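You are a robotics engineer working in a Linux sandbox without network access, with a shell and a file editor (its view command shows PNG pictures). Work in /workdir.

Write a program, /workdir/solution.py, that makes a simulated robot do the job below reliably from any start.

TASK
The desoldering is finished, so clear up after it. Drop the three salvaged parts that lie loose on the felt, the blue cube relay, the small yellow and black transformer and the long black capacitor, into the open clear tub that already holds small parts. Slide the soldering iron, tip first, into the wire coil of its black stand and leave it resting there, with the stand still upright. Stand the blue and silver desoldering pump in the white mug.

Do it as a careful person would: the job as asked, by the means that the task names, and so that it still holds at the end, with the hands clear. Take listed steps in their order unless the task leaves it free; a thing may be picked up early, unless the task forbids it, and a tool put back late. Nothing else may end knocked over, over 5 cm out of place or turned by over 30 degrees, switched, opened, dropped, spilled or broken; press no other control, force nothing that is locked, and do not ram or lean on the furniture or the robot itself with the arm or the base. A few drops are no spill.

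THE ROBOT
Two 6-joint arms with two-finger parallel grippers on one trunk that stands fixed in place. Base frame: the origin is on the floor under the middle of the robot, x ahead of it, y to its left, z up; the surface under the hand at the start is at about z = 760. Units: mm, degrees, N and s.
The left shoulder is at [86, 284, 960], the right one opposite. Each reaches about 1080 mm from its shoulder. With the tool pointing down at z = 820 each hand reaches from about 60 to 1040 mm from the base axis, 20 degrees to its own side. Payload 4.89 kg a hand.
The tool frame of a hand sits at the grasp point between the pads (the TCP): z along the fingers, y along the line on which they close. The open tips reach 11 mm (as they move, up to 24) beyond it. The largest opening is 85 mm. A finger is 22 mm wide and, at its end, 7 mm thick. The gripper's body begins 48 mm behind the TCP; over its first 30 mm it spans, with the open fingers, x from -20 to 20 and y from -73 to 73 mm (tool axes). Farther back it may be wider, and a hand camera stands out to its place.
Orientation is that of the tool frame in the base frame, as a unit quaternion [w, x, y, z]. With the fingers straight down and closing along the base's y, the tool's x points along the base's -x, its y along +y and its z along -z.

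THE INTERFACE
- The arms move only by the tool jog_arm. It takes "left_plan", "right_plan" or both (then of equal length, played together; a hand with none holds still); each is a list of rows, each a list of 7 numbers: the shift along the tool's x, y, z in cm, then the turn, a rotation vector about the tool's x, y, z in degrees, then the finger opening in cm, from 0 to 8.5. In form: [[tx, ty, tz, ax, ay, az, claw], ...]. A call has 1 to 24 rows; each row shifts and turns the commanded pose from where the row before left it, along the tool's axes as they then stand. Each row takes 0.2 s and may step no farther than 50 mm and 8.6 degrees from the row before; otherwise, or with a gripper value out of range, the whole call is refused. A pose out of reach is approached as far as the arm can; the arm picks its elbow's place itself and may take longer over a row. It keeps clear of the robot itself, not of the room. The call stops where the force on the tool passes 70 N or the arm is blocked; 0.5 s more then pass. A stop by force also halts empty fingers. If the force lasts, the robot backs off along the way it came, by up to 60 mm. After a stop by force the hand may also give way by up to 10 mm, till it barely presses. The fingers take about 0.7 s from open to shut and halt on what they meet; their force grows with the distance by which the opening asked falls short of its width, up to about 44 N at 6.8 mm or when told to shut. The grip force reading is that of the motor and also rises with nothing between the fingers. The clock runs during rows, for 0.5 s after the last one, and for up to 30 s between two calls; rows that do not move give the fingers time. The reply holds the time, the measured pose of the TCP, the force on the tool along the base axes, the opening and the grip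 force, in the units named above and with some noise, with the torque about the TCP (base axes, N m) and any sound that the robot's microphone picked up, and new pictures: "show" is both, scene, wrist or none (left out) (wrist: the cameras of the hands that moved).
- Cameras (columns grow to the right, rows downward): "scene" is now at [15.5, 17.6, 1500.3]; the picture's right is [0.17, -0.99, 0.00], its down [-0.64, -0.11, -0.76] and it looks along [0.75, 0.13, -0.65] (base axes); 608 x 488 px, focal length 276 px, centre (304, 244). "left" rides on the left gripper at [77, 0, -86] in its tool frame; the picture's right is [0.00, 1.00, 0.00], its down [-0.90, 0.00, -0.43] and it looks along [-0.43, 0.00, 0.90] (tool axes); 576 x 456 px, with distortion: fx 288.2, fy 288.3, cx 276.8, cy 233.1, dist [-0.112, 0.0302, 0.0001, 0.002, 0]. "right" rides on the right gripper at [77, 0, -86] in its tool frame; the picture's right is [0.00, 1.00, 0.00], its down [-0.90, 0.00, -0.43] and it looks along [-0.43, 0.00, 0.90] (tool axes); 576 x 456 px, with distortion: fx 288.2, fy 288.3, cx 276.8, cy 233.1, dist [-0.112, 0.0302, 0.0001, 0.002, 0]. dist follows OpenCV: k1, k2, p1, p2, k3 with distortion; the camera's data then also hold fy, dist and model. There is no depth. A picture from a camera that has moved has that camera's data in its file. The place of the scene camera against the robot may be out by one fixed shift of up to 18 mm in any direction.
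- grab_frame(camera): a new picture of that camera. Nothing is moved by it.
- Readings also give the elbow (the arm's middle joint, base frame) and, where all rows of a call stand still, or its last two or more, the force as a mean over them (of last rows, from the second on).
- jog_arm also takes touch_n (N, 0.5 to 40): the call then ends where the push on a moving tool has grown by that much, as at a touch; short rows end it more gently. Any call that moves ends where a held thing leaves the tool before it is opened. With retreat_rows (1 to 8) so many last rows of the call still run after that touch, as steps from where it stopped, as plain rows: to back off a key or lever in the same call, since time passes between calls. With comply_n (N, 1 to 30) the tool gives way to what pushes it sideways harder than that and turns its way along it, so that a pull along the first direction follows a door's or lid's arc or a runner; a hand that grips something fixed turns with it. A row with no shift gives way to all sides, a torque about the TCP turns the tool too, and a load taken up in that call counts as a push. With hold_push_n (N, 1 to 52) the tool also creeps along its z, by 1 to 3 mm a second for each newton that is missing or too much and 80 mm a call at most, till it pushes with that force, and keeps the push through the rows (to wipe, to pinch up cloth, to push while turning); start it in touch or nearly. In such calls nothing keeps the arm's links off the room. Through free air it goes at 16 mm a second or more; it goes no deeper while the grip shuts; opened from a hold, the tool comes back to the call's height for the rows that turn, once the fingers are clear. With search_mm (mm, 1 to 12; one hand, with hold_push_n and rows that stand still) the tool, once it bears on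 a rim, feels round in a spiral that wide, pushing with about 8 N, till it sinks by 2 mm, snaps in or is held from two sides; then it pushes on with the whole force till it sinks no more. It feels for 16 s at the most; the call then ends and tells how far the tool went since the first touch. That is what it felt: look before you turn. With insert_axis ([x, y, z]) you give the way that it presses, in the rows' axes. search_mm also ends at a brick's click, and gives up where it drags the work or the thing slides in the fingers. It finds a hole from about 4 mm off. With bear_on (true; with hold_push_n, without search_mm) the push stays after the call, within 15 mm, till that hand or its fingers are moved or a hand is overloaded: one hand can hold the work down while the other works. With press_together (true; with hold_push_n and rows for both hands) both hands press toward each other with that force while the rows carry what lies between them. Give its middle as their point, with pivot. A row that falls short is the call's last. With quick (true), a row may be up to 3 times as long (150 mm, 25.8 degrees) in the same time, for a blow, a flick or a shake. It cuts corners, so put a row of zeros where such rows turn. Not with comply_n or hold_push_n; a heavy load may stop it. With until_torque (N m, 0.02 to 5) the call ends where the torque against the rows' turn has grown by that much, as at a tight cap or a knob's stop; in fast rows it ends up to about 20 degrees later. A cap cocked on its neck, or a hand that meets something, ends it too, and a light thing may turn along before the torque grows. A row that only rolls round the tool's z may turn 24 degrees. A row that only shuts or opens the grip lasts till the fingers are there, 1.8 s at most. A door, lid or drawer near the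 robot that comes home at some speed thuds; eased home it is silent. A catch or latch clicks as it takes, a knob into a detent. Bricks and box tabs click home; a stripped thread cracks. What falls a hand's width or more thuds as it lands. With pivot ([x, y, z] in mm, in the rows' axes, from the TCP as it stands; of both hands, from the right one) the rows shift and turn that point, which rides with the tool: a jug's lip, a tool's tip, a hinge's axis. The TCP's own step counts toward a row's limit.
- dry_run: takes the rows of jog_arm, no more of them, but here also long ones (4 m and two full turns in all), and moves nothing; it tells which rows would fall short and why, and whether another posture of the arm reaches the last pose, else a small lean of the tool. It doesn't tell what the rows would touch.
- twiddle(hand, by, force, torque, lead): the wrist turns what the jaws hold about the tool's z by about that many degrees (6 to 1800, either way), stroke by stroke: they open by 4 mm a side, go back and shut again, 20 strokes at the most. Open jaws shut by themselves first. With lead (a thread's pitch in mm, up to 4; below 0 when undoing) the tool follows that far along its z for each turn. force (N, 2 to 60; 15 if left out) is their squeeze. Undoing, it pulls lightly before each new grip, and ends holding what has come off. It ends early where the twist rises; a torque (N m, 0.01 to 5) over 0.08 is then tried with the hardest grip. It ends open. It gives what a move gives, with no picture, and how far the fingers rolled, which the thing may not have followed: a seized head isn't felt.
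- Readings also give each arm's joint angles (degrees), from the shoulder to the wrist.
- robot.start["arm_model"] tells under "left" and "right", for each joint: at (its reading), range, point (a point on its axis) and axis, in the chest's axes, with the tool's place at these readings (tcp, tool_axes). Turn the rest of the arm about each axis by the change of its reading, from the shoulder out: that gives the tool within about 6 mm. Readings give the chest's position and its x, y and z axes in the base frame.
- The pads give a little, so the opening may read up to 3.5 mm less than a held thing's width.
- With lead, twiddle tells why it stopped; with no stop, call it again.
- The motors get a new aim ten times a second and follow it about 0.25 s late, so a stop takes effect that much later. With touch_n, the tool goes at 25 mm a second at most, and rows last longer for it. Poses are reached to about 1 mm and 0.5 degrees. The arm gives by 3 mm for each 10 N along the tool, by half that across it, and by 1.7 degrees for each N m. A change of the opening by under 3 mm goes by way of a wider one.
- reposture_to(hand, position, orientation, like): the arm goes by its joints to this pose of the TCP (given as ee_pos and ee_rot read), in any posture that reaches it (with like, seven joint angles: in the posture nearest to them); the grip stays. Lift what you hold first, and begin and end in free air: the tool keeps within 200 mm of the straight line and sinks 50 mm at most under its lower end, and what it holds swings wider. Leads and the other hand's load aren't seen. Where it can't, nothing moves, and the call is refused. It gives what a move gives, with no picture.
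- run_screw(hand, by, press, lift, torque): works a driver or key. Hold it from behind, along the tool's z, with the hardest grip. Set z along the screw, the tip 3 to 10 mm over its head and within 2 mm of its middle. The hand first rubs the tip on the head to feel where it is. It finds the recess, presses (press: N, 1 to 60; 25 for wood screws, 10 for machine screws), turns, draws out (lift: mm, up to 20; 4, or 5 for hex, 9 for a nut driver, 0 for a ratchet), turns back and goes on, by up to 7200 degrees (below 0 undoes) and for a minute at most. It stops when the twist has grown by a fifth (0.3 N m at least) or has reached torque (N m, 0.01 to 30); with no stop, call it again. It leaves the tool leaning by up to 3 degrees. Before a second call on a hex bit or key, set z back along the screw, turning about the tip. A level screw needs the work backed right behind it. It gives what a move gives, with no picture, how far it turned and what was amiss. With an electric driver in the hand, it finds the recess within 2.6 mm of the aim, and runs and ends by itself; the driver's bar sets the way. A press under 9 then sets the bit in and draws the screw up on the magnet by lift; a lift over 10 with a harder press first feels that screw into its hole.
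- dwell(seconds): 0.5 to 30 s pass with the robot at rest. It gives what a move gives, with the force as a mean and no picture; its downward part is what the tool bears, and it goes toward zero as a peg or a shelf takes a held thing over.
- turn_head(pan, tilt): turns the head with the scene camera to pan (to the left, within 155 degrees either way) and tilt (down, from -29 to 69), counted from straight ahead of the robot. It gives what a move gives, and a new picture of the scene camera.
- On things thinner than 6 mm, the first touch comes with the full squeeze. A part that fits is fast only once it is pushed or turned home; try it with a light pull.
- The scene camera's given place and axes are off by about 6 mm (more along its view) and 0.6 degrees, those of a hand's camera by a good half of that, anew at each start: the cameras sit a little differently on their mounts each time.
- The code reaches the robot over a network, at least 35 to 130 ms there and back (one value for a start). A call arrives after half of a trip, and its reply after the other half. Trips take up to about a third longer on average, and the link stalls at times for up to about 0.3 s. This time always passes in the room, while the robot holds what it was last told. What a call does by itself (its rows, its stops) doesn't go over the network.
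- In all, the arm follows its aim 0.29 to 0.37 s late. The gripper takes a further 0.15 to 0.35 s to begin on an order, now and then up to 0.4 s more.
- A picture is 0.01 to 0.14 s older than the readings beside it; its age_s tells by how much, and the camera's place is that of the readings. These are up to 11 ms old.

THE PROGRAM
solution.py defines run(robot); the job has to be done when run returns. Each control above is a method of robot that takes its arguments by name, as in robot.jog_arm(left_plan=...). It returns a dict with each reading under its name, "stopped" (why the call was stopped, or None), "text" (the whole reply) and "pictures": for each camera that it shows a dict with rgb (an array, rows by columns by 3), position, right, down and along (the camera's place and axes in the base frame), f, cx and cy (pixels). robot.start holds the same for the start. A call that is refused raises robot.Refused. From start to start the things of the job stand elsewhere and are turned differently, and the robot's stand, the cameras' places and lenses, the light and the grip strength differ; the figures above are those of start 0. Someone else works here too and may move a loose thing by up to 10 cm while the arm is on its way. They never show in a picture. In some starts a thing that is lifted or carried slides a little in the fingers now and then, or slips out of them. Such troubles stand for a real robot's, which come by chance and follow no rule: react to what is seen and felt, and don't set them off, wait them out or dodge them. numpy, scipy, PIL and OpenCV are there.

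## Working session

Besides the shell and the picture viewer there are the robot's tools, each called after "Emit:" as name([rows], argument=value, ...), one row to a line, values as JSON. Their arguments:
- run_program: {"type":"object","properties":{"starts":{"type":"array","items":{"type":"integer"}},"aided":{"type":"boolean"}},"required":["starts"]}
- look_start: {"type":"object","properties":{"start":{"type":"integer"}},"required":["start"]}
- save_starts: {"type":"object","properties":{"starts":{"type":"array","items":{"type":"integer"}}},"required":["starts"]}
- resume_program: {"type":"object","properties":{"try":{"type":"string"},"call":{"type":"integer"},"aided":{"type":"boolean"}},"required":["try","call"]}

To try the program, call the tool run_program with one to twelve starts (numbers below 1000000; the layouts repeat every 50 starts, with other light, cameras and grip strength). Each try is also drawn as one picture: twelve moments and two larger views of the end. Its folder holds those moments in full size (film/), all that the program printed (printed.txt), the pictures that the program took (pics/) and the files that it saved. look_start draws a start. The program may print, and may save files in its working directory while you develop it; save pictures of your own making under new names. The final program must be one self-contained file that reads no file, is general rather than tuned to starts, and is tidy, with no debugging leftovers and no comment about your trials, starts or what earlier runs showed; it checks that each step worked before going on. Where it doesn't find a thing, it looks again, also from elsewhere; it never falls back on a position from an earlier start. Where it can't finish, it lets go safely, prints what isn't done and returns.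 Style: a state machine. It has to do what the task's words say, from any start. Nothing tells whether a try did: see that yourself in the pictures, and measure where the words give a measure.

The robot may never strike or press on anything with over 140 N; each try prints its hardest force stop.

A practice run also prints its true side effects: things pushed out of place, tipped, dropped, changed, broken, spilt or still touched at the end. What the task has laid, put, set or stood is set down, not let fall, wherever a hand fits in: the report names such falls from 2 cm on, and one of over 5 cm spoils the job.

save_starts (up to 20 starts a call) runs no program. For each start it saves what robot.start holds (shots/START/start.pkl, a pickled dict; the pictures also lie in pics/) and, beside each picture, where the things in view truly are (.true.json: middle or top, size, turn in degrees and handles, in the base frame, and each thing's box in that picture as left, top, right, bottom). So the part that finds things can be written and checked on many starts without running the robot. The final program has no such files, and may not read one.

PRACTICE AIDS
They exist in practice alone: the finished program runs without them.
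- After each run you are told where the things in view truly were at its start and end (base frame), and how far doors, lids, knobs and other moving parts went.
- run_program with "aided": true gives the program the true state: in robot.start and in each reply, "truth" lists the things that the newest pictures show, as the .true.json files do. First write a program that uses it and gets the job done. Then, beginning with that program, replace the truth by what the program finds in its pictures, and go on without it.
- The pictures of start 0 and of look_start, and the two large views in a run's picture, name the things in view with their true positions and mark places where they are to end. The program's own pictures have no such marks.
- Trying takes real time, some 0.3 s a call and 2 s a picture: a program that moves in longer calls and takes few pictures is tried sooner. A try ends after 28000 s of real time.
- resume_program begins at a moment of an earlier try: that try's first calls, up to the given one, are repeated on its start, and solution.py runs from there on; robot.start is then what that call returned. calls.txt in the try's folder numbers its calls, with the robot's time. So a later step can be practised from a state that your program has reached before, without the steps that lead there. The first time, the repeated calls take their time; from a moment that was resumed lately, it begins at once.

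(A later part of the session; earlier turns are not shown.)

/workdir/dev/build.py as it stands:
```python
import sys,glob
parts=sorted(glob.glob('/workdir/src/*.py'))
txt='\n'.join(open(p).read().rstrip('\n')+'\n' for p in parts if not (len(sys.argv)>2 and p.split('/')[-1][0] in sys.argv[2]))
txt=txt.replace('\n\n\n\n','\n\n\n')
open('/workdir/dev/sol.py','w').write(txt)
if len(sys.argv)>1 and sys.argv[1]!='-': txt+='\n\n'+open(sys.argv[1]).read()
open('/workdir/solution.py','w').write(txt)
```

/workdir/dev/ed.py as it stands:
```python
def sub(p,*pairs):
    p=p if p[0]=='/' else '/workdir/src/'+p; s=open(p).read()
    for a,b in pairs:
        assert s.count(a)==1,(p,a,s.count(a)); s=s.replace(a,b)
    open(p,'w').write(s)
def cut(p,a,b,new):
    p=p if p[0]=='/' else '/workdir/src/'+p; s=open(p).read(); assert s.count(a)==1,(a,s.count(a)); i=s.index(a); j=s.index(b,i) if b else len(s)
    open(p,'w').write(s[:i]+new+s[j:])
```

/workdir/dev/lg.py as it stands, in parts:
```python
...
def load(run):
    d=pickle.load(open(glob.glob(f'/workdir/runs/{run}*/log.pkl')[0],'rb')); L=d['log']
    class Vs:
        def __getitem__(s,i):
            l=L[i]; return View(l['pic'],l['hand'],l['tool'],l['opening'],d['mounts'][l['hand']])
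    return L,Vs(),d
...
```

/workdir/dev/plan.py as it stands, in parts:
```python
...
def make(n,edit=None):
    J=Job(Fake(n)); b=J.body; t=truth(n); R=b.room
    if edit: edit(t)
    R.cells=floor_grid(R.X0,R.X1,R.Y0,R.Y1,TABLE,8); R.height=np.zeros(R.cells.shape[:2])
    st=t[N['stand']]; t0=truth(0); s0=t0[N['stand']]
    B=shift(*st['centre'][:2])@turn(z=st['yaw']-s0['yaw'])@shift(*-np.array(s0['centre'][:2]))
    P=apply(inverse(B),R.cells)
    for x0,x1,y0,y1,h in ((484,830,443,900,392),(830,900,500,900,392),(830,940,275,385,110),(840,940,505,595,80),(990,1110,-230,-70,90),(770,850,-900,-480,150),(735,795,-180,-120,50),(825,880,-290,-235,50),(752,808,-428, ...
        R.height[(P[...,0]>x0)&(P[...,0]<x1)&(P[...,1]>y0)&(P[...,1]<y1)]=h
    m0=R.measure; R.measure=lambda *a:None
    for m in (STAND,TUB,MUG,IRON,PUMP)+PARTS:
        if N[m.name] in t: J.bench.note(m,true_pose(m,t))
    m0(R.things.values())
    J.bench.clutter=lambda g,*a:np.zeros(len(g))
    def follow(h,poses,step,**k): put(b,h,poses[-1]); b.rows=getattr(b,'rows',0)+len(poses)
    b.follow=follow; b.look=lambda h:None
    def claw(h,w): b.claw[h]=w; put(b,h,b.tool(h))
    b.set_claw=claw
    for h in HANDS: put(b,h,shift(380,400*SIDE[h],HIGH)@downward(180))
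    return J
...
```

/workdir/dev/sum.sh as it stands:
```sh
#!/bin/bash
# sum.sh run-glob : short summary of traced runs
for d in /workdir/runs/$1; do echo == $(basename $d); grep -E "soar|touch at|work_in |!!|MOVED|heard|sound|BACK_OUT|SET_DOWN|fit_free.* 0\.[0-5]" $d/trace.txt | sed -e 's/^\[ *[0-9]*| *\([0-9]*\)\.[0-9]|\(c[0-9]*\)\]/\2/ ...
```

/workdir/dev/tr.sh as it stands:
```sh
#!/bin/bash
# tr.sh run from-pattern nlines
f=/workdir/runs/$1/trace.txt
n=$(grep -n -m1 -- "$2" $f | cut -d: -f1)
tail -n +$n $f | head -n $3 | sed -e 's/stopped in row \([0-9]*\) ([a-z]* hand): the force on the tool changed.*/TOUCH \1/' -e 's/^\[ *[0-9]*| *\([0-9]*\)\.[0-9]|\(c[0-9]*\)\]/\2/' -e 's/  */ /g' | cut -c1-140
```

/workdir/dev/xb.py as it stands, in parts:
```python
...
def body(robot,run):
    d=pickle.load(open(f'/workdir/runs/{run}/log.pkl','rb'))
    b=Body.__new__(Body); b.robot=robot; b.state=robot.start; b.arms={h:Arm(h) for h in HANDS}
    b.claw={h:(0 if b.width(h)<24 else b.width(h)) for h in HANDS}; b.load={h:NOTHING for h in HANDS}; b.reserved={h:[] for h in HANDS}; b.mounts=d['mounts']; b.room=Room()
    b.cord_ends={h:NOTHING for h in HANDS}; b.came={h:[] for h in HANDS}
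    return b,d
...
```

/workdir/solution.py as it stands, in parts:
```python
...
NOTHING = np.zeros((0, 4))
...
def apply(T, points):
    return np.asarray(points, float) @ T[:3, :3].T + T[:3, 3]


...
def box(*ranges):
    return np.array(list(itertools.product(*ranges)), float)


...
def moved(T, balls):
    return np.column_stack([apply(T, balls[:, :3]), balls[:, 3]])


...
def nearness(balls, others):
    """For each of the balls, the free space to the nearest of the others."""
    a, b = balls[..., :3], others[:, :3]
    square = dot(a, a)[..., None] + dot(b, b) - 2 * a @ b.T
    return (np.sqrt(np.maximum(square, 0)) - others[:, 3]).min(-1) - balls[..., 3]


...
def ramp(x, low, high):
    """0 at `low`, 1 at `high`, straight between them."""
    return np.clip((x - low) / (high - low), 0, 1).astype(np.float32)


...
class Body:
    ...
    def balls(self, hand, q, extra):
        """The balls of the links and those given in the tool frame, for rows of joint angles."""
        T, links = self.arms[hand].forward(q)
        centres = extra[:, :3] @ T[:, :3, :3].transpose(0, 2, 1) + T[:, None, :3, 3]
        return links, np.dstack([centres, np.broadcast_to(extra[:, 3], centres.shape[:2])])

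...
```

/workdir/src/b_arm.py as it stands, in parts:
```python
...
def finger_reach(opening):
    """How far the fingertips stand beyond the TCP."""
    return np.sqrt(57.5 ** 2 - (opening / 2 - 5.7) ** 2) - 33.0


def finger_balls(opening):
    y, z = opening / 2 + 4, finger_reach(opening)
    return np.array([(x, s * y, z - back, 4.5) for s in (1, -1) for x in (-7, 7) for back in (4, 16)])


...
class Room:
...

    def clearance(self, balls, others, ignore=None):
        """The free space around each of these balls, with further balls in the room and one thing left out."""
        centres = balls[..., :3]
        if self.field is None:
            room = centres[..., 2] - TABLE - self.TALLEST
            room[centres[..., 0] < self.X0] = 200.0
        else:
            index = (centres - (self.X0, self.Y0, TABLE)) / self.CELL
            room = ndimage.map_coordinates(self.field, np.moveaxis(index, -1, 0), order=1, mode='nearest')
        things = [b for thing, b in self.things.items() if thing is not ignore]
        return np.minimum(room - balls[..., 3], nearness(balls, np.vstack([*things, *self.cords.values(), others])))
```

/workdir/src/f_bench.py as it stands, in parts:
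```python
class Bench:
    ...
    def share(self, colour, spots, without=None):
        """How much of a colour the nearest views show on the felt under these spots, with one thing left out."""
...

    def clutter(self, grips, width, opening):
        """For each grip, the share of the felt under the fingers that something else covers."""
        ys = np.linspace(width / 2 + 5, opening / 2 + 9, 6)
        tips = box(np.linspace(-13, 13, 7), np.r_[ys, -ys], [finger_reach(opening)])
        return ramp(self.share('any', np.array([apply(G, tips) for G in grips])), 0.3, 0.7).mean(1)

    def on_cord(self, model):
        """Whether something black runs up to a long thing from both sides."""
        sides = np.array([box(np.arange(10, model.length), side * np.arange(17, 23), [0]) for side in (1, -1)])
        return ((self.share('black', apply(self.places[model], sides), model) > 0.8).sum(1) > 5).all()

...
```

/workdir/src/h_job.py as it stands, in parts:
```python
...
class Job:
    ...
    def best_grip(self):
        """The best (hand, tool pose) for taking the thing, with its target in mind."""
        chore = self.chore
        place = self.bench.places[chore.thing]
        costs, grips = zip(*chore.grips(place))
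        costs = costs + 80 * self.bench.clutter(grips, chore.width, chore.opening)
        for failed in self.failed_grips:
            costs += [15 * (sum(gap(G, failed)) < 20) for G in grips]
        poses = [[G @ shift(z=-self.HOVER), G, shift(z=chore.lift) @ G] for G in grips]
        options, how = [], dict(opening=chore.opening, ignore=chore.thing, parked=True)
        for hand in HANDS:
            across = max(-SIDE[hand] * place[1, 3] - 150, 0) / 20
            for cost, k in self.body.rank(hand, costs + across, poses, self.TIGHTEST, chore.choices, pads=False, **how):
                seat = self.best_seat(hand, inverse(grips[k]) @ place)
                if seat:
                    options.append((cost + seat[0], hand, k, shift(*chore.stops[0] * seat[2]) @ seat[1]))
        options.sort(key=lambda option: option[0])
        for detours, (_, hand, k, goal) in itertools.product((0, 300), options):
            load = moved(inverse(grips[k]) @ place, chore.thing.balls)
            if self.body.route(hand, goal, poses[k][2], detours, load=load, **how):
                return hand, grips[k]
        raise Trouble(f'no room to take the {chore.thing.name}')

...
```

```bash
cd /workdir && cat > dev/last.py <<'E'
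import pickle,sys,glob
for d in sorted(glob.glob(f'/workdir/runs/{sys.argv[1]}/log.pkl')):
    L=pickle.load(open(d,'rb')); T={}
    for l in L['log']:
        for t in l['truth'] or []:
            if any(n in t['name'] for n in sys.argv[2:]) and 'centre' in t: T[t['name']]=(l['call'],[int(x) for x in t['centre']])
    print(d.split('/')[-2],T)
E
python dev/last.py '049_start[23][025][289]' "yellow transformer" "blue relay" "parts tub"; dev/tr.sh 049_start322 "OVERLOOK relay" 40 | grep -v "0.00 None"; dev/sum.sh '04[89]_start3*' | grep "work_in\|==" | paste - - | cut -c1-200
```

```text
049_start258 {'small yellow transformer': (204, [672, 331, 775]), 'clear parts tub': (204, [672, 308, 788]), 'blue relay': (204, [688, 293, 775])}
049_start309 {'small yellow transformer': (215, [687, 304, 774]), 'clear parts tub': (215, [689, 283, 788]), 'blue relay': (215, [699, 291, 771])}
049_start322 {'small yellow transformer': (224, [724, 218, 770]), 'clear parts tub': (224, [719, 207, 788]), 'blue relay': (224, [741, 207, 781])}
c36 OVERLOOK relay
c36 best_grip right [482.9 99.4 786.5] yaw 155 pitch 0 roll 0
c37 gaze right True [ 16. -26.7 330.1]
c38 find tub 0.61 [719. 207. 0.] err [0. 0. 0.] tilt 0
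c38 track stand 0.00
c38 find stand 0.90 [735.9 -34.6 66.1] err [ -1.1 1.3 -176.9] tilt 0
c38 APPROACH relay
c38 best_grip right [482.9 99.4 786.5] yaw 155 pitch 0 roll 0
c42 track stand 0.00
c42 track relay 0.95 err [ 0.6 -0.1 0.2] tilt 0
c42 best_grip right [483.6 98.9 786.5] yaw 157 pitch 0 roll 0
c43 GRASP relay
c45 track relay 0.96 err [0.4 0. 0.2] tilt 0
c46 jog right [483.4 98.8 793.8] F [-0.1 0.9 0.1] w 32.3 TOUCH 7
c46 !! Trouble('the fingers met something on the way to the relay')
c46 RECOVER relay
c48 RELOCATE relay
c51 gaze right True [ 18.7 -25.8 328.3]
c52 find relay 0.88 [482.5 99.1 67.2] err [-0.5 0.1 0.2] tilt 0
c52 OVERLOOK relay
c52 best_grip right [482.5 99.1 786.5] yaw -23 pitch 0 roll 0
c53 gaze right True [ 17.2 -26.6 329.4]
c54 find tub 0.61 [719. 207. 0.] err [0. 0. 0.] tilt 0
c54 track stand 0.00
c54 APPROACH relay
c54 best_grip right [482.5 99.1 786.5] yaw -23 pitch 0 roll 0
== 048_start301	c179 work_in release 69 72 75 77 80 82 82 uv [0.5 0. ] 
== 048_start303	c173 work_in release 76 80 82 82 uv [ 0.5 -0.3] 
== 048_start305	c162 work_in release 69 69 69 70 70 70 69 69 70 71 74 76 78 80 81 80 81 uv [-1.5 0.9] 
== 048_start313	c156 work_in release 69 70 74 78 80 83 85 85 uv [-0.6 -0.8] 
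== 048_start320	c158 work_in release 75 78 80 83 85 85 uv [1. 0.] 
== 048_start324	c150 work_in release 75 77 80 82 83 83 uv [-0.6 0.1] 
== 049_start307	c151 work_in release 78 82 85 85 uv [-0.5 0.4] 
== 049_start309	c169 work_in release 69 70 74 78 83 86 86 uv [-0.2 0.9] 
== 049_start311	c168 work_in release 68 69 69 69 69 69 69 69 69 70 74 76 78 78 78 79 79 80 78 79 80 81 81 uv [2. 1.3] 
== 049_start316	c156 work_in release 69 69 69 69 69 69 70 75 78 83 86 86 uv [0.1 1.2] 
== 049_start322	c174 work_in release 69 69 70 70 70 70 75 80 84 85 85 uv [ 1.1 -2.1] 
== 049_start326	c153 work_in release 69 70 74 78 83 85 85 uv [-0.2 0.6] 
```

```bash
cd /workdir && python - <<'E'
import sys; sys.path.insert(0,'dev')
from ed import *
cut('f_bench.py',"    def clutter(","    def on_cord(",'''    def clutter(self, model, grips, width, opening):
        """For each grip on a thing, the share of the felt under the fingers that something else covers."""
        ys = np.linspace(width / 2 + 5, opening / 2 + 9, 6)
        tips = box(np.linspace(-13, 13, 7), np.r_[ys, -ys], [finger_reach(opening)])
        covered = ramp(self.share('any', np.array([apply(G, tips) for G in grips])), 0.3, 0.7).mean(1)
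        fingers = np.array([moved(G, finger_balls(opening)) for G in grips])
        return np.maximum(covered, ramp(nearness(fingers, self.body.room.known(model)).min(1), 4, 0) / 2)

''')
sub('b_arm.py',
("""    def clearance(self, balls, others, ignore=None):""","""    def known(self, ignore=None):
        \"\"\"The balls of all known things but one.\"\"\"
        return np.vstack([balls for thing, balls in self.things.items() if thing is not ignore] + [NOTHING])

    def clearance(self, balls, others, ignore=None):"""),
("""        things = [b for thing, b in self.things.items() if thing is not ignore]
        return np.minimum(room - balls[..., 3], nearness(balls, np.vstack([*things, *self.cords.values(), others])))
""","""        others = np.vstack([self.known(ignore), *self.cords.values(), others])
        return np.minimum(room - balls[..., 3], nearness(balls, others))

"""))
sub('h_job.py',("self.bench.clutter(grips,","self.bench.clutter(chore.thing, grips,"))
sub('/workdir/dev/plan.py',("J.bench.clutter=lambda g,*a:np.zeros(len(g))","J.bench.share=lambda c,s,*a:np.zeros(s.shape[:2])"))
E
python dev/build.py; grep -n -B3 -A2 "^# ------" solution.py | head -60; cd dev; time python plan.py 22 11 8 1 20 26 3 28
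```

```text
28-    """A step did not work out."""
29-
30-
31:# ---------------------------------------------------------------- geometry
32-
33-def unit(v):
--
126-    return np.stack([X, Y, np.full(X.shape, z)], -1).astype(np.float32)
127-
128-
129:# ---------------------------------------------------------------- the arms and their room
130-
131-def finger_reach(opening):
--
292-        return np.minimum(room - balls[..., 3], nearness(balls, others))
293-
294-
295:# ---------------------------------------------------------------- pictures
296-
297-FELT = np.array([150.0, 69.0, 67.0], np.float32)
--
446-    return corrected(x)
447-
448-
449:# ---------------------------------------------------------------- finding things
450-
451-def climb(score, steps, rounds=5):
--
792-BENCH = (380, 1020, -480, 520)
793-
794-
795:# ---------------------------------------------------------------- moving and looking
796-
797-PARK = {hand: shift(380, 400 * SIDE[hand], HIGH) @ downward(180) for hand in HANDS}
--
1205-        return poses[np.argmin(8000 * covered + np.linalg.norm(offsets, axis=1) - 0.5 * to_iron)]
1206-
1207-
1208:# ---------------------------------------------------------------- the chores
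1209-
1210-def pinch(point, R, width, opening):
--
1348-    text = 'the desoldering pump off the cord'
1349-
1350-
1351:# ---------------------------------------------------------------- the state machine
1352-
1353-class Job:
22 rela r p0 c18 | tran r p0 c17 | capa r p0 c13 | iron r p42 c11 w2 ang55 up[ -0.  -0. 164.] | pump r p18 c4 w2
11 rela r p0 c22 | tran r p0 c18 | capa r p0 c14 | iron r p42 c10 w2 ang55 up[ -0.  -0. 164.] | pump r p18 c4 w2
8 rela r p0 c23 | tran r p0 c24 | capa r p0 c15 | iron r p42 c6 w2 ang55 up[ -0.  -0. 164.] | pump r p24 c3 w2
1 rela l p0 c11 | tran l p0 c12 | capa l p16 c3 | iron l p-6 c22 w2 ang89 up[  0.   0. 230.] | pump r p-24 c4 w2
20 rela l p-8 c8 | tran l p0 c9 | capa l p-16 c2 | iron l p-6 c20 w2 ang89 up[  0.   0. 230.] | pump r p30 c3 w2
26 rela l p8 c10 | tran l p0r8 c5 | capa r p0 c6 | iron r p42 c11 w2 ang33 up[  0.   0. 164.] | pump r p24 c3 w2
3 rela r p48r-11 c6 | tran r p8 c12 | capa r p0 c10 | iron l p30 c7 w2 ang75 up[  0.  -0. 171.] | pump l p42 c2 w2
28 rela l p48r5 c10 | tran l p-8 c7 | capa l p0r8 c2 | iron r p42 c6 w2 ang55 up[  0.   0. 164.] | pump r p18 c3 w2
real	1m8.920s
user	2m13.217s
sys	0m2.968s
```

```bash
cd /workdir && cp dev/hook.py dev/hook_faults.py && : > dev/hook.py && python dev/build.py && tail -5 solution.py && python -m pyflakes solution.py 2>/dev/null; awk 'length>120' solution.py | wc -l; grep -n "truth\|open(\|pickle" solution.py; cp solution.py dev/final_v1.py
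```

```text
        return None


def run(robot):
    Job(robot).run()
0
```

Emit:
run_program(starts=[30,31,32,33,34,35,36,37,38,39], aided=false)

```text
start 30: the program ran to its end; ended at 938 s after 386 calls; force stops 0; side effects: stand was pushed out of place; picture: runs/050_start30/film.png
truly, at the start (base frame, mm): small yellow transformer middle [620.0, 180.0, 768.0], turned -90.0 degrees; clear parts tub middle [746.0, 247.0, 788.0], turned -62.0 degrees; blue relay middle [462.0, 387.0, 767.0], turned -94.0 degrees; long black capacitor middle [520.0, 170.0, 766.0], turned -90.0 degrees; soldering iron middle [690.0, -330.0, 771.0], turned 96.0 degrees; iron stand coil top [746.0, -27.0, 803.0], turned -117.0 degrees; blue desoldering pump middle [579.0, 71.0, 770.0], turned -1.0 degrees; mug middle [912.0, 121.0, 807.0], turned 27.0 degrees; soldering iron stand middle [749.0, -42.0, 818.0], turned -117.0 degrees; black speaker cabinet middle [661.0, 527.0, 945.0], turned -90.0 degrees; rosin lump middle [618.0, 300.0, 764.0], turned -90.0 degrees; desoldering pump release button middle [574.0, 71.0, 784.0], slid to -0.0 (shut 0.0, open 3.0); soldering iron heat dial middle [684.0, -273.0, 780.0], turned to 150.0 degrees (shut 0.0, open 250.0); soldering iron cord middle [663.0, -300.0, 767.0]; desoldering pump plunger middle [615.0, 70.0, 774.0], slid to 45.0 (shut 0.0, open 48.0); small yellow capacitor middle [719.0, 253.0, 766.0], turned -55.0 degrees
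truly, at the end (base frame, mm): clear parts tub middle [746.0, 247.0, 788.0], turned -62.0 degrees; blue relay middle [731.0, 247.0, 771.0], turned -109.0 degrees; long black capacitor middle [741.0, 235.0, 775.0], turned -12.0 degrees; soldering iron middle [925.0, 0.0, 777.0], turned -36.0 degrees; iron stand coil top [658.0, -41.0, 805.0], turned 88.0 degrees; blue desoldering pump middle [902.0, 136.0, 856.0], turned 77.0 degrees; mug middle [912.0, 121.0, 807.0], turned 27.0 degrees; soldering iron stand middle [649.0, -29.0, 820.0], turned 88.0 degrees; black speaker cabinet middle [661.0, 527.0, 945.0], turned -90.0 degrees; penlight battery middle [500.0, -470.0, 767.0], turned -90.0 degrees
truly, parts that move: desoldering pump release button slides from 0 (shut) to 3 (open) mm: -0 at the start, -0 to -0 on the way, -0 at the end; soldering iron heat dial turns from 0 (shut) to 250 (open) degrees: 150 at the start, 150 to 150 on the way, 150 at the end; desoldering pump plunger slides from 0 (shut) to 48 (open) mm: 45 at the start, 45 to 45 on the way, 45 at the end; brass wool slides from 0 (shut) to 14 (open) mm: -0 at the start, -0 to -0 on the way, -0 at the end; tweezers leg turns from 0 (shut) to 5 (open) degrees: -0 at the start, -0 to -0 on the way, -0 at the end; left bench drawer slides from 0 (shut) to 320 (open) mm: 92 at the start, 92 to 92 on the way, 92 at the end
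verify: the iron is not seen in the stand
grasp: the iron has moved
align: the iron is not in line with the stand
align: the iron is not in line with the stand
overlook: no room to take the iron
overlook: no room to take the iron
overlook: no room to take the iron
Not done: the soldering iron into its stand

start 31: the program ran to its end; ended at 511 s after 229 calls; force stops 0; side effects: none; picture: runs/050_start31/film.png
truly, at the start (base frame, mm): small yellow transformer middle [820.0, 80.0, 768.0], turned -90.0 degrees; clear parts tub middle [939.0, 167.0, 788.0], turned 60.0 degrees; blue relay middle [695.0, 273.0, 767.0], turned 167.0 degrees; long black capacitor middle [720.0, 70.0, 766.0], turned -90.0 degrees; soldering iron middle [787.0, -322.0, 771.0], turned 37.0 degrees; iron stand coil top [946.0, -127.0, 803.0], turned -117.0 degrees; blue desoldering pump middle [779.0, -29.0, 770.0], turned -1.0 degrees; mug middle [1000.0, 22.0, 807.0], turned -2.0 degrees; soldering iron stand middle [949.0, -142.0, 818.0], turned -117.0 degrees; black speaker cabinet middle [861.0, 427.0, 945.0], turned -90.0 degrees
truly, at the end (base frame, mm): clear parts tub middle [939.0, 167.0, 788.0], turned 60.0 degrees; blue relay middle [951.0, 189.0, 786.0], turned 150.0 degrees; long black capacitor middle [954.0, 158.0, 770.0], turned -23.0 degrees; soldering iron middle [1012.0, -164.0, 897.0], turned -27.0 degrees; iron stand coil top [942.0, -128.0, 803.0], turned -117.0 degrees; blue desoldering pump middle [995.0, 43.0, 856.0], turned 61.0 degrees; mug middle [1000.0, 22.0, 807.0], turned -2.0 degrees; soldering iron stand middle [945.0, -143.0, 818.0], turned -117.0 degrees
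truly, parts that move: soldering iron heat dial turns from 0 (shut) to 250 (open) degrees: 150 at the start, 150 to 150 on the way, 150 at the end; desoldering pump release button slides from 0 (shut) to 3 (open) mm: -0 at the start, -0 to -0 on the way, -0 at the end; desoldering pump plunger slides from 0 (shut) to 48 (open) mm: 45 at the start, 45 to 45 on the way, 45 at the end; brass wool slides from 0 (shut) to 14 (open) mm: -0 at the start, -0 to -0 on the way, -0 at the end; left bench drawer slides from 0 (shut) to 320 (open) mm: 92 at the start, 92 to 92 on the way, 92 at the end; tweezers leg turns from 0 (shut) to 5 (open) degrees: -0 at the start, -0 to -0 on the way, -0 at the end
grasp: the iron did not come up

start 32: the program ran to its end; ended at 515 s after 210 calls; force stops 0; side effects: none; picture: runs/050_start32/film.png
truly, at the start (base frame, mm): small yellow transformer middle [830.0, -130.0, 768.0], turned 90.0 degrees; clear parts tub middle [724.0, -271.0, 788.0], turned 138.0 degrees; blue relay middle [705.0, -55.0, 767.0], turned 114.0 degrees; long black capacitor middle [930.0, -120.0, 766.0], turned 90.0 degrees; soldering iron middle [847.0, 277.0, 771.0], turned -150.0 degrees; iron stand coil top [704.0, 77.0, 803.0], turned 63.0 degrees; blue desoldering pump middle [871.0, -21.0, 770.0], turned 179.0 degrees; mug middle [529.0, -91.0, 807.0], turned 83.0 degrees; soldering iron stand middle [701.0, 92.0, 818.0], turned 63.0 degrees; lid middle [565.0, -230.0, 812.0], turned 90.0 degrees; steel tweezers middle [542.0, 95.0, 764.0], turned 90.0 degrees; tweezers leg middle [548.0, 86.0, 764.0], turned to -0.0 degrees (shut 0.0, open 5.0); lidded spare tub middle [565.0, -230.0, 787.0], turned 90.0 degrees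; black flux brush middle [519.0, 222.0, 764.0], turned 93.0 degrees; brass wool middle [685.0, 250.0, 781.0], slid to -0.0 (shut 0.0, open 14.0); brass wool tip cleaner middle [685.0, 250.0, 775.0], turned 90.0 degrees
truly, at the end (base frame, mm): small yellow transformer middle [734.0, -256.0, 770.0], turned 7.0 degrees; clear parts tub middle [724.0, -271.0, 788.0], turned 137.0 degrees; blue relay middle [741.0, -275.0, 771.0], turned 27.0 degrees; long black capacitor middle [721.0, -292.0, 777.0], turned 168.0 degrees; soldering iron middle [639.0, 110.0, 895.0], turned 151.0 degrees; iron stand coil top [705.0, 76.0, 803.0], turned 64.0 degrees; blue desoldering pump middle [518.0, -87.0, 856.0], turned 113.0 degrees; mug middle [529.0, -91.0, 807.0], turned 83.0 degrees; soldering iron stand middle [701.0, 91.0, 818.0], turned 64.0 degrees; black relay middle [412.0, 277.0, 771.0], turned 90.0 degrees; cross screwdriver middle [530.0, 460.0, 775.0], turned 92.0 degrees; green power supply board middle [400.0, 250.0, 769.0], turned 90.0 degrees; lid middle [565.0, -230.0, 812.0], turned 90.0 degrees; sponge middle [560.0, -450.0, 776.0]
truly, parts that move: tweezers leg turns from 0 (shut) to 5 (open) degrees: -0 at the start, -0 to -0 on the way, -0 at the end; brass wool slides from 0 (shut) to 14 (open) mm: -0 at the start, -0 to -0 on the way, -0 at the end; soldering iron heat dial turns from 0 (shut) to 250 (open) degrees: 150 at the start, 150 to 150 on the way, 150 at the end; desoldering pump plunger slides from 0 (shut) to 48 (open) mm: 45 at the start, 45 to 45 on the way, 45 at the end; desoldering pump release button slides from 0 (shut) to 3 (open) mm: -0 at the start, -0 to -0 on the way, -0 at the end; left bench drawer slides from 0 (shut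) to 320 (open) mm: 92 at the start, 92 to 92 on the way, 92 at the end

start 33: the program ran to its end; ended at 502 s after 228 calls; force stops 0; side effects: none; picture: runs/050_start33/film.png
truly, at the start (base frame, mm): small yellow transformer middle [620.0, 130.0, 768.0], turned -90.0 degrees; clear parts tub middle [730.0, 155.0, 788.0], turned -17.0 degrees; blue relay middle [667.0, 262.0, 767.0], turned 112.0 degrees; long black capacitor middle [520.0, 120.0, 766.0], turned -90.0 degrees; soldering iron middle [580.0, -244.0, 771.0], turned 16.0 degrees; iron stand coil top [746.0, -77.0, 803.0], turned -117.0 degrees; blue desoldering pump middle [579.0, 21.0, 770.0], turned -1.0 degrees; mug middle [907.0, 88.0, 807.0], turned -39.0 degrees; soldering iron stand middle [749.0, -92.0, 818.0], turned -117.0 degrees; black speaker cabinet middle [661.0, 477.0, 945.0], turned -90.0 degrees; soldering iron heat dial middle [635.0, -228.0, 780.0], turned to 150.0 degrees (shut 0.0, open 250.0); desoldering pump release button middle [574.0, 21.0, 784.0], slid to -0.0 (shut 0.0, open 3.0); desoldering pump plunger middle [615.0, 20.0, 774.0], slid to 45.0 (shut 0.0, open 48.0); brass wool middle [765.0, -250.0, 781.0], slid to -0.0 (shut 0.0, open 14.0); brass wool tip cleaner middle [765.0, -250.0, 775.0], turned -90.0 degrees; soldering iron cord middle [656.0, -402.0, 785.0]
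truly, at the end (base frame, mm): small yellow transformer middle [719.0, 154.0, 770.0], turned -121.0 degrees; clear parts tub middle [730.0, 155.0, 788.0], turned -17.0 degrees; blue relay middle [741.0, 135.0, 775.0], turned 145.0 degrees; long black capacitor middle [723.0, 136.0, 770.0], turned -39.0 degrees; soldering iron middle [821.0, -121.0, 902.0], turned -30.0 degrees; iron stand coil top [737.0, -75.0, 804.0], turned -116.0 degrees; blue desoldering pump middle [903.0, 120.0, 856.0], turned 70.0 degrees; mug middle [907.0, 88.0, 807.0], turned -39.0 degrees; soldering iron stand middle [741.0, -91.0, 819.0], turned -116.0 degrees; black speaker cabinet middle [661.0, 477.0, 945.0], turned -90.0 degrees
truly, parts that move: soldering iron heat dial turns from 0 (shut) to 250 (open) degrees: 150 at the start, 150 to 150 on the way, 150 at the end; desoldering pump release button slides from 0 (shut) to 3 (open) mm: -0 at the start, -0 to -0 on the way, -0 at the end; desoldering pump plunger slides from 0 (shut) to 48 (open) mm: 45 at the start, 45 to 45 on the way, 45 at the end; brass wool slides from 0 (shut) to 14 (open) mm: -0 at the start, -0 to -0 on the way, -0 at the end; tweezers leg turns from 0 (shut) to 5 (open) degrees: -0 at the start, -0 to -0 on the way, -0 at the end; left bench drawer slides from 0 (shut) to 320 (open) mm: 92 at the start, 92 to 92 on the way, 92 at the end

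start 34: the program ran to its end; ended at 464 s after 213 calls; force stops 0; side effects: none; picture: runs/050_start34/film.png
truly, at the start (base frame, mm): small yellow transformer middle [570.0, 230.0, 768.0], turned -90.0 degrees; clear parts tub middle [707.0, 220.0, 788.0], turned -173.0 degrees; blue relay middle [663.0, 132.0, 767.0], turned 136.0 degrees; long black capacitor middle [470.0, 220.0, 766.0], turned -90.0 degrees; soldering iron middle [545.0, -231.0, 771.0], turned 152.0 degrees; iron stand coil top [696.0, 23.0, 803.0], turned -117.0 degrees; blue desoldering pump middle [529.0, 121.0, 770.0], turned -1.0 degrees; mug middle [878.0, 143.0, 807.0], turned -2.0 degrees; soldering iron stand middle [699.0, 8.0, 818.0], turned -117.0 degrees; black speaker cabinet middle [611.0, 578.0, 945.0], turned -90.0 degrees; rosin lump middle [568.0, 350.0, 764.0], turned -90.0 degrees; desoldering pump release button middle [524.0, 121.0, 784.0], slid to -0.0 (shut 0.0, open 3.0); pale yellow disc capacitor middle [687.0, 213.0, 776.0], turned -154.0 degrees; desoldering pump plunger middle [565.0, 120.0, 774.0], slid to 45.0 (shut 0.0, open 48.0); soldering iron heat dial middle [495.0, -204.0, 780.0], turned to 150.0 degrees (shut 0.0, open 250.0); small black capacitor middle [713.0, 240.0, 769.0], turned -178.0 degrees
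truly, at the end (base frame, mm): small yellow transformer middle [704.0, 230.0, 772.0], turned 140.0 degrees; clear parts tub middle [707.0, 220.0, 788.0], turned -173.0 degrees; blue relay middle [724.0, 223.0, 775.0], turned 107.0 degrees; long black capacitor middle [699.0, 200.0, 777.0], turned 3.0 degrees; soldering iron middle [762.0, -9.0, 895.0], turned -28.0 degrees; iron stand coil top [693.0, 25.0, 803.0], turned -116.0 degrees; blue desoldering pump middle [884.0, 144.0, 856.0], turned 0.0 degrees; mug middle [878.0, 143.0, 807.0], turned -2.0 degrees; soldering iron stand middle [697.0, 10.0, 818.0], turned -116.0 degrees; black speaker cabinet middle [611.0, 578.0, 945.0], turned -90.0 degrees; penlight battery middle [450.0, -420.0, 767.0], turned -90.0 degrees; penlight battery middle [490.0, -421.0, 767.0], turned -82.0 degrees; cartridge fuse middle [479.0, -501.0, 763.0], turned -60.0 degrees
truly, parts that move: desoldering pump release button slides from 0 (shut) to 3 (open) mm: -0 at the start, -0 to -0 on the way, -0 at the end; desoldering pump plunger slides from 0 (shut) to 48 (open) mm: 45 at the start, 45 to 45 on the way, 45 at the end; soldering iron heat dial turns from 0 (shut) to 250 (open) degrees: 150 at the start, 150 to 150 on the way, 150 at the end; brass wool slides from 0 (shut) to 14 (open) mm: -0 at the start, -0 to -0 on the way, -0 at the end; tweezers leg turns from 0 (shut) to 5 (open) degrees: -0 at the start, -0 to -0 on the way, -0 at the end; left bench drawer slides from 0 (shut) to 320 (open) mm: 92 at the start, 92 to 92 on the way, 92 at the end

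start 35: the program ran to its end; ended at 473 s after 201 calls; force stops 0; side effects: none; picture: runs/050_start35/film.png
truly, at the start (base frame, mm): small yellow transformer middle [570.0, 130.0, 768.0], turned -90.0 degrees; clear parts tub middle [710.0, 127.0, 788.0], turned -7.0 degrees; blue relay middle [524.0, 62.0, 767.0], turned 33.0 degrees; long black capacitor middle [470.0, 120.0, 766.0], turned -90.0 degrees; soldering iron middle [536.0, -281.0, 771.0], turned -1.0 degrees; iron stand coil top [696.0, -77.0, 803.0], turned -117.0 degrees; blue desoldering pump middle [529.0, 21.0, 770.0], turned -1.0 degrees; mug middle [849.0, 86.0, 807.0], turned 112.0 degrees; soldering iron stand middle [699.0, -92.0, 818.0], turned -117.0 degrees; black speaker cabinet middle [611.0, 477.0, 945.0], turned -90.0 degrees; soldering iron heat dial middle [593.0, -282.0, 780.0], turned to 150.0 degrees (shut 0.0, open 250.0); brass wool middle [715.0, -250.0, 781.0], slid to -0.0 (shut 0.0, open 14.0); rosin lump middle [568.0, 250.0, 764.0], turned -90.0 degrees; brass wool tip cleaner middle [715.0, -250.0, 775.0], turned -90.0 degrees; desoldering pump release button middle [524.0, 21.0, 784.0], slid to -0.0 (shut 0.0, open 3.0); black capacitor middle [689.0, 146.0, 770.0], turned 119.0 degrees
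truly, at the end (base frame, mm): small yellow transformer middle [694.0, 144.0, 779.0], turned -60.0 degrees; clear parts tub middle [708.0, 129.0, 788.0], turned -7.0 degrees; blue relay middle [701.0, 123.0, 771.0], turned 127.0 degrees; long black capacitor middle [702.0, 118.0, 785.0], turned -31.0 degrees; soldering iron middle [765.0, -109.0, 894.0], turned -25.0 degrees; iron stand coil top [697.0, -76.0, 803.0], turned -116.0 degrees; blue desoldering pump middle [878.0, 61.0, 856.0], turned -18.0 degrees; mug middle [849.0, 86.0, 807.0], turned 112.0 degrees; soldering iron stand middle [700.0, -92.0, 818.0], turned -116.0 degrees; black speaker cabinet middle [611.0, 477.0, 945.0], turned -90.0 degrees; penlight battery middle [483.0, -452.0, 767.0], turned -59.0 degrees; penlight battery middle [496.0, -519.0, 767.0], turned -110.0 degrees
truly, parts that move: soldering iron heat dial turns from 0 (shut) to 250 (open) degrees: 150 at the start, 150 to 150 on the way, 150 at the end; brass wool slides from 0 (shut) to 14 (open) mm: -0 at the start, -0 to -0 on the way, -0 at the end; desoldering pump release button slides from 0 (shut) to 3 (open) mm: -0 at the start, -0 to -0 on the way, -0 at the end; tweezers leg turns from 0 (shut) to 5 (open) degrees: -0 at the start, -0 to -0 on the way, -0 at the end; desoldering pump plunger slides from 0 (shut) to 48 (open) mm: 45 at the start, 45 to 45 on the way, 45 at the end; left bench drawer slides from 0 (shut) to 320 (open) mm: 92 at the start, 92 to 92 on the way, 92 at the end

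start 36: the program ran to its end; ended at 461 s after 194 calls; force stops 0; side effects: none; picture: runs/050_start36/film.png
truly, at the start (base frame, mm): small yellow transformer middle [620.0, 230.0, 768.0], turned -90.0 degrees; clear parts tub middle [749.0, 335.0, 788.0], turned 94.0 degrees; blue relay middle [508.0, 183.0, 767.0], turned 67.0 degrees; long black capacitor middle [520.0, 220.0, 766.0], turned -90.0 degrees; soldering iron middle [574.0, -181.0, 771.0], turned -137.0 degrees; iron stand coil top [746.0, 23.0, 803.0], turned -117.0 degrees; blue desoldering pump middle [579.0, 121.0, 770.0], turned -1.0 degrees; mug middle [843.0, 177.0, 807.0], turned -95.0 degrees; soldering iron stand middle [749.0, 8.0, 818.0], turned -117.0 degrees; black speaker cabinet middle [661.0, 578.0, 945.0], turned -90.0 degrees; soldering iron heat dial middle [532.0, -220.0, 781.0], turned to 150.0 degrees (shut 0.0, open 250.0); rosin lump middle [618.0, 350.0, 764.0], turned -90.0 degrees; brass wool middle [765.0, -150.0, 781.0], slid to -0.0 (shut 0.0, open 14.0); brass wool tip cleaner middle [765.0, -150.0, 775.0], turned -90.0 degrees; soldering iron cord middle [573.0, -370.0, 767.0]; desoldering pump release button middle [574.0, 121.0, 784.0], slid to -0.0 (shut 0.0, open 3.0)
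truly, at the end (base frame, mm): small yellow transformer middle [770.0, 340.0, 770.0], turned 170.0 degrees; clear parts tub middle [749.0, 335.0, 788.0], turned 94.0 degrees; blue relay middle [757.0, 365.0, 780.0], turned 160.0 degrees; long black capacitor middle [755.0, 335.0, 774.0], turned -5.0 degrees; soldering iron middle [813.0, -11.0, 894.0], turned -28.0 degrees; iron stand coil top [745.0, 24.0, 803.0], turned -117.0 degrees; blue desoldering pump middle [858.0, 214.0, 856.0], turned 58.0 degrees; mug middle [843.0, 177.0, 807.0], turned -95.0 degrees; soldering iron stand middle [749.0, 9.0, 818.0], turned -117.0 degrees; black speaker cabinet middle [661.0, 578.0, 945.0], turned -90.0 degrees; penlight battery middle [500.0, -420.0, 767.0], turned -90.0 degrees; penlight battery middle [540.0, -420.0, 767.0], turned -82.0 degrees
truly, parts that move: soldering iron heat dial turns from 0 (shut) to 250 (open) degrees: 150 at the start, 150 to 150 on the way, 150 at the end; brass wool slides from 0 (shut) to 14 (open) mm: -0 at the start, -0 to -0 on the way, -0 at the end; desoldering pump release button slides from 0 (shut) to 3 (open) mm: -0 at the start, -0 to -0 on the way, -0 at the end; desoldering pump plunger slides from 0 (shut) to 48 (open) mm: 45 at the start, 45 to 45 on the way, 45 at the end; tweezers leg turns from 0 (shut) to 5 (open) degrees: -0 at the start, -0 to -0 on the way, -0 at the end; left bench drawer slides from 0 (shut) to 320 (open) mm: 92 at the start, 92 to 92 on the way, 92 at the end

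start 37: the program ran to its end; ended at 459 s after 192 calls; force stops 0; side effects: none; picture: runs/050_start37/film.png
truly, at the start (base frame, mm): small yellow transformer middle [670.0, 230.0, 768.0], turned -90.0 degrees; clear parts tub middle [790.0, 343.0, 788.0], turned -150.0 degrees; blue relay middle [560.0, 287.0, 767.0], turned -16.0 degrees; long black capacitor middle [570.0, 220.0, 766.0], turned -90.0 degrees; soldering iron middle [551.0, -213.0, 771.0], turned -95.0 degrees; iron stand coil top [796.0, 23.0, 803.0], turned -117.0 degrees; blue desoldering pump middle [629.0, 121.0, 770.0], turned -1.0 degrees; mug middle [872.0, 169.0, 807.0], turned 11.0 degrees; soldering iron stand middle [799.0, 8.0, 818.0], turned -117.0 degrees; black speaker cabinet middle [711.0, 578.0, 945.0], turned -90.0 degrees; rosin lump middle [668.0, 350.0, 764.0], turned -90.0 degrees; soldering iron heat dial middle [546.0, -270.0, 780.0], turned to 150.0 degrees (shut 0.0, open 250.0); desoldering pump release button middle [624.0, 121.0, 784.0], slid to -0.0 (shut 0.0, open 3.0)
truly, at the end (base frame, mm): small yellow transformer middle [799.0, 339.0, 771.0], turned -89.0 degrees; clear parts tub middle [791.0, 341.0, 788.0], turned -149.0 degrees; blue relay middle [789.0, 356.0, 771.0], turned -2.0 degrees; long black capacitor middle [806.0, 357.0, 780.0], turned -38.0 degrees; soldering iron middle [863.0, -11.0, 895.0], turned -28.0 degrees; iron stand coil top [796.0, 24.0, 803.0], turned -117.0 degrees; blue desoldering pump middle [878.0, 169.0, 856.0], turned 5.0 degrees; mug middle [872.0, 169.0, 807.0], turned 11.0 degrees; soldering iron stand middle [799.0, 9.0, 818.0], turned -117.0 degrees; black speaker cabinet middle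 [711.0, 578.0, 945.0], turned -90.0 degrees
truly, parts that move: soldering iron heat dial turns from 0 (shut) to 250 (open) degrees: 150 at the start, 150 to 150 on the way, 150 at the end; desoldering pump release button slides from 0 (shut) to 3 (open) mm: -0 at the start, -0 to -0 on the way, -0 at the end; desoldering pump plunger slides from 0 (shut) to 48 (open) mm: 45 at the start, 45 to 45 on the way, 45 at the end; brass wool slides from 0 (shut) to 14 (open) mm: -0 at the start, -0 to -0 on the way, -0 at the end; tweezers leg turns from 0 (shut) to 5 (open) degrees: -0 at the start, -0 to -0 on the way, -0 at the end; left bench drawer slides from 0 (shut) to 320 (open) mm: 92 at the start, 92 to 92 on the way, 92 at the end

start 38: the program ran to its end; ended at 427 s after 199 calls; force stops 0; side effects: none; picture: runs/050_start38/film.png
truly, at the start (base frame, mm): small yellow transformer middle [620.0, 130.0, 768.0], turned -90.0 degrees; clear parts tub middle [707.0, 109.0, 788.0], turned 21.0 degrees; blue relay middle [677.0, 283.0, 767.0], turned -137.0 degrees; long black capacitor middle [520.0, 120.0, 766.0], turned -90.0 degrees; soldering iron middle [575.0, -352.0, 771.0], turned 2.0 degrees; iron stand coil top [746.0, -77.0, 803.0], turned -117.0 degrees; blue desoldering pump middle [579.0, 21.0, 770.0], turned -1.0 degrees; mug middle [874.0, 98.0, 807.0], turned 7.0 degrees; soldering iron stand middle [749.0, -92.0, 818.0], turned -117.0 degrees; black speaker cabinet middle [661.0, 478.0, 945.0], turned -90.0 degrees; rosin lump middle [618.0, 250.0, 764.0], turned -90.0 degrees; black capacitor middle [679.0, 116.0, 770.0], turned 147.0 degrees; dark green capacitor middle [723.0, 136.0, 770.0], turned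 21.0 degrees; pale yellow disc capacitor middle [725.0, 121.0, 776.0], turned 41.0 degrees; dark purple capacitor middle [705.0, 118.0, 770.0], turned 71.0 degrees; black transistor middle [681.0, 99.0, 766.0], turned 72.0 degrees
truly, at the end (base frame, mm): small yellow transformer middle [702.0, 138.0, 770.0], turned 172.0 degrees; clear parts tub middle [707.0, 109.0, 788.0], turned 21.0 degrees; blue relay middle [719.0, 96.0, 771.0], turned -173.0 degrees; long black capacitor middle [698.0, 99.0, 777.0], turned -37.0 degrees; soldering iron middle [811.0, -109.0, 894.0], turned -26.0 degrees; iron stand coil top [743.0, -75.0, 803.0], turned -116.0 degrees; blue desoldering pump middle [878.0, 86.0, 856.0], turned -18.0 degrees; mug middle [874.0, 98.0, 807.0], turned 7.0 degrees; soldering iron stand middle [747.0, -90.0, 818.0], turned -116.0 degrees; black speaker cabinet middle [661.0, 478.0, 945.0], turned -90.0 degrees; penlight battery middle [500.0, -520.0, 767.0], turned -90.0 degrees
truly, parts that move: desoldering pump release button slides from 0 (shut) to 3 (open) mm: -0 at the start, -0 to -0 on the way, -0 at the end; desoldering pump plunger slides from 0 (shut) to 48 (open) mm: 45 at the start, 45 to 45 on the way, 45 at the end; soldering iron heat dial turns from 0 (shut) to 250 (open) degrees: 150 at the start, 150 to 150 on the way, 150 at the end; brass wool slides from 0 (shut) to 14 (open) mm: -0 at the start, -0 to -0 on the way, -0 at the end; tweezers leg turns from 0 (shut) to 5 (open) degrees: -0 at the start, -0 to -0 on the way, -0 at the end; left bench drawer slides from 0 (shut) to 320 (open) mm: 92 at the start, 92 to 92 on the way, 92 at the end

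start 39: the program ran to its end; ended at 442 s after 200 calls; force stops 0; side effects: none; picture: runs/050_start39/film.png
truly, at the start (base frame, mm): small yellow transformer middle [670.0, 180.0, 768.0], turned -90.0 degrees; clear parts tub middle [768.0, 269.0, 788.0], turned -160.0 degrees; blue relay middle [700.0, 125.0, 767.0], turned -108.0 degrees; long black capacitor middle [570.0, 170.0, 766.0], turned -90.0 degrees; soldering iron middle [580.0, -132.0, 771.0], turned 120.0 degrees; iron stand coil top [796.0, -27.0, 803.0], turned -117.0 degrees; blue desoldering pump middle [629.0, 71.0, 770.0], turned -1.0 degrees; mug middle [934.0, 116.0, 807.0], turned 176.0 degrees; soldering iron stand middle [799.0, -42.0, 818.0], turned -117.0 degrees; black speaker cabinet middle [711.0, 528.0, 945.0], turned -90.0 degrees; soldering iron heat dial middle [551.0, -82.0, 780.0], turned to 150.0 degrees (shut 0.0, open 250.0); desoldering pump release button middle [624.0, 71.0, 784.0], slid to -0.0 (shut 0.0, open 3.0); rosin lump middle [668.0, 300.0, 764.0], turned -90.0 degrees
truly, at the end (base frame, mm): small yellow transformer middle [764.0, 272.0, 779.0], turned -109.0 degrees; clear parts tub middle [768.0, 269.0, 788.0], turned -160.0 degrees; blue relay middle [779.0, 284.0, 775.0], turned -119.0 degrees; long black capacitor middle [769.0, 247.0, 777.0], turned 29.0 degrees; soldering iron middle [861.0, -59.0, 896.0], turned -27.0 degrees; iron stand coil top [795.0, -26.0, 803.0], turned -117.0 degrees; blue desoldering pump middle [973.0, 126.0, 856.0], turned 29.0 degrees; mug middle [934.0, 116.0, 807.0], turned 176.0 degrees; soldering iron stand middle [799.0, -41.0, 818.0], turned -117.0 degrees; black speaker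 cabinet middle [711.0, 528.0, 945.0], turned -90.0 degrees
truly, parts that move: soldering iron heat dial turns from 0 (shut) to 250 (open) degrees: 150 at the start, 150 to 150 on the way, 150 at the end; desoldering pump release button slides from 0 (shut) to 3 (open) mm: -0 at the start, -0 to -0 on the way, -0 at the end; desoldering pump plunger slides from 0 (shut) to 48 (open) mm: 45 at the start, 45 to 45 on the way, 45 at the end; brass wool slides from 0 (shut) to 14 (open) mm: -0 at the start, -0 to -0 on the way, -0 at the end; tweezers leg turns from 0 (shut) to 5 (open) degrees: -0 at the start, -0 to -0 on the way, -0 at the end
```

```bash
cd /workdir; ls runs/050_start30/pics | wc -l; sed -n 135,200p runs/050_start30/calls.txt | cut -c1-150
```

```text
184
135 328.2 s grab_frame
136 329.3 s jog_arm
137 331.0 s jog_arm
138 333.3 s jog_arm
139 334.7 s jog_arm
140 338.2 s jog_arm
141 342.7 s jog_arm
142 346.8 s jog_arm
143 348.6 s jog_arm
144 349.9 s jog_arm
145 351.8 s jog_arm
146 357.1 s jog_arm
147 357.1 s grab_frame
148 357.3 s grab_frame
149 360.9 s jog_arm
150 364.4 s jog_arm
151 364.4 s grab_frame
152 364.6 s grab_frame
153 368.3 s jog_arm
154 369.4 s jog_arm
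155 373.2 s jog_arm
156 375.1 s jog_arm
157 377.0 s jog_arm
158 378.9 s jog_arm
159 380.8 s jog_arm
160 382.7 s jog_arm
161 384.6 s jog_arm
162 386.5 s jog_arm
163 388.4 s jog_arm
164 390.3 s jog_arm
165 392.2 s jog_arm
166 394.1 s jog_arm
167 396.0 s jog_arm
168 397.9 s jog_arm
169 399.8 s jog_arm
170 401.7 s jog_arm
171 403.6 s jog_arm
172 405.5 s jog_arm
173 407.4 s jog_arm
174 409.3 s jog_arm
175 411.2 s jog_arm
176 413.1 s jog_arm
177 415.0 s jog_arm
178 416.9 s jog_arm
179 418.8 s jog_arm
180 420.7 s jog_arm
181 422.6 s jog_arm
182 424.5 s jog_arm
183 426.4 s jog_arm
184 428.3 s jog_arm
185 430.2 s jog_arm
186 432.1 s jog_arm
187 434.0 s jog_arm
188 435.9 s jog_arm
189 437.8 s jog_arm
190 439.7 s jog_arm
191 441.6 s jog_arm
192 443.5 s jog_arm
193 445.4 s jog_arm
194 447.3 s jog_arm
195 449.2 s jog_arm
196 451.1 s jog_arm
197 453.0 s jog_arm
198 454.9 s jog_arm
199 456.8 s jog_arm
200 458.7 s jog_arm
```

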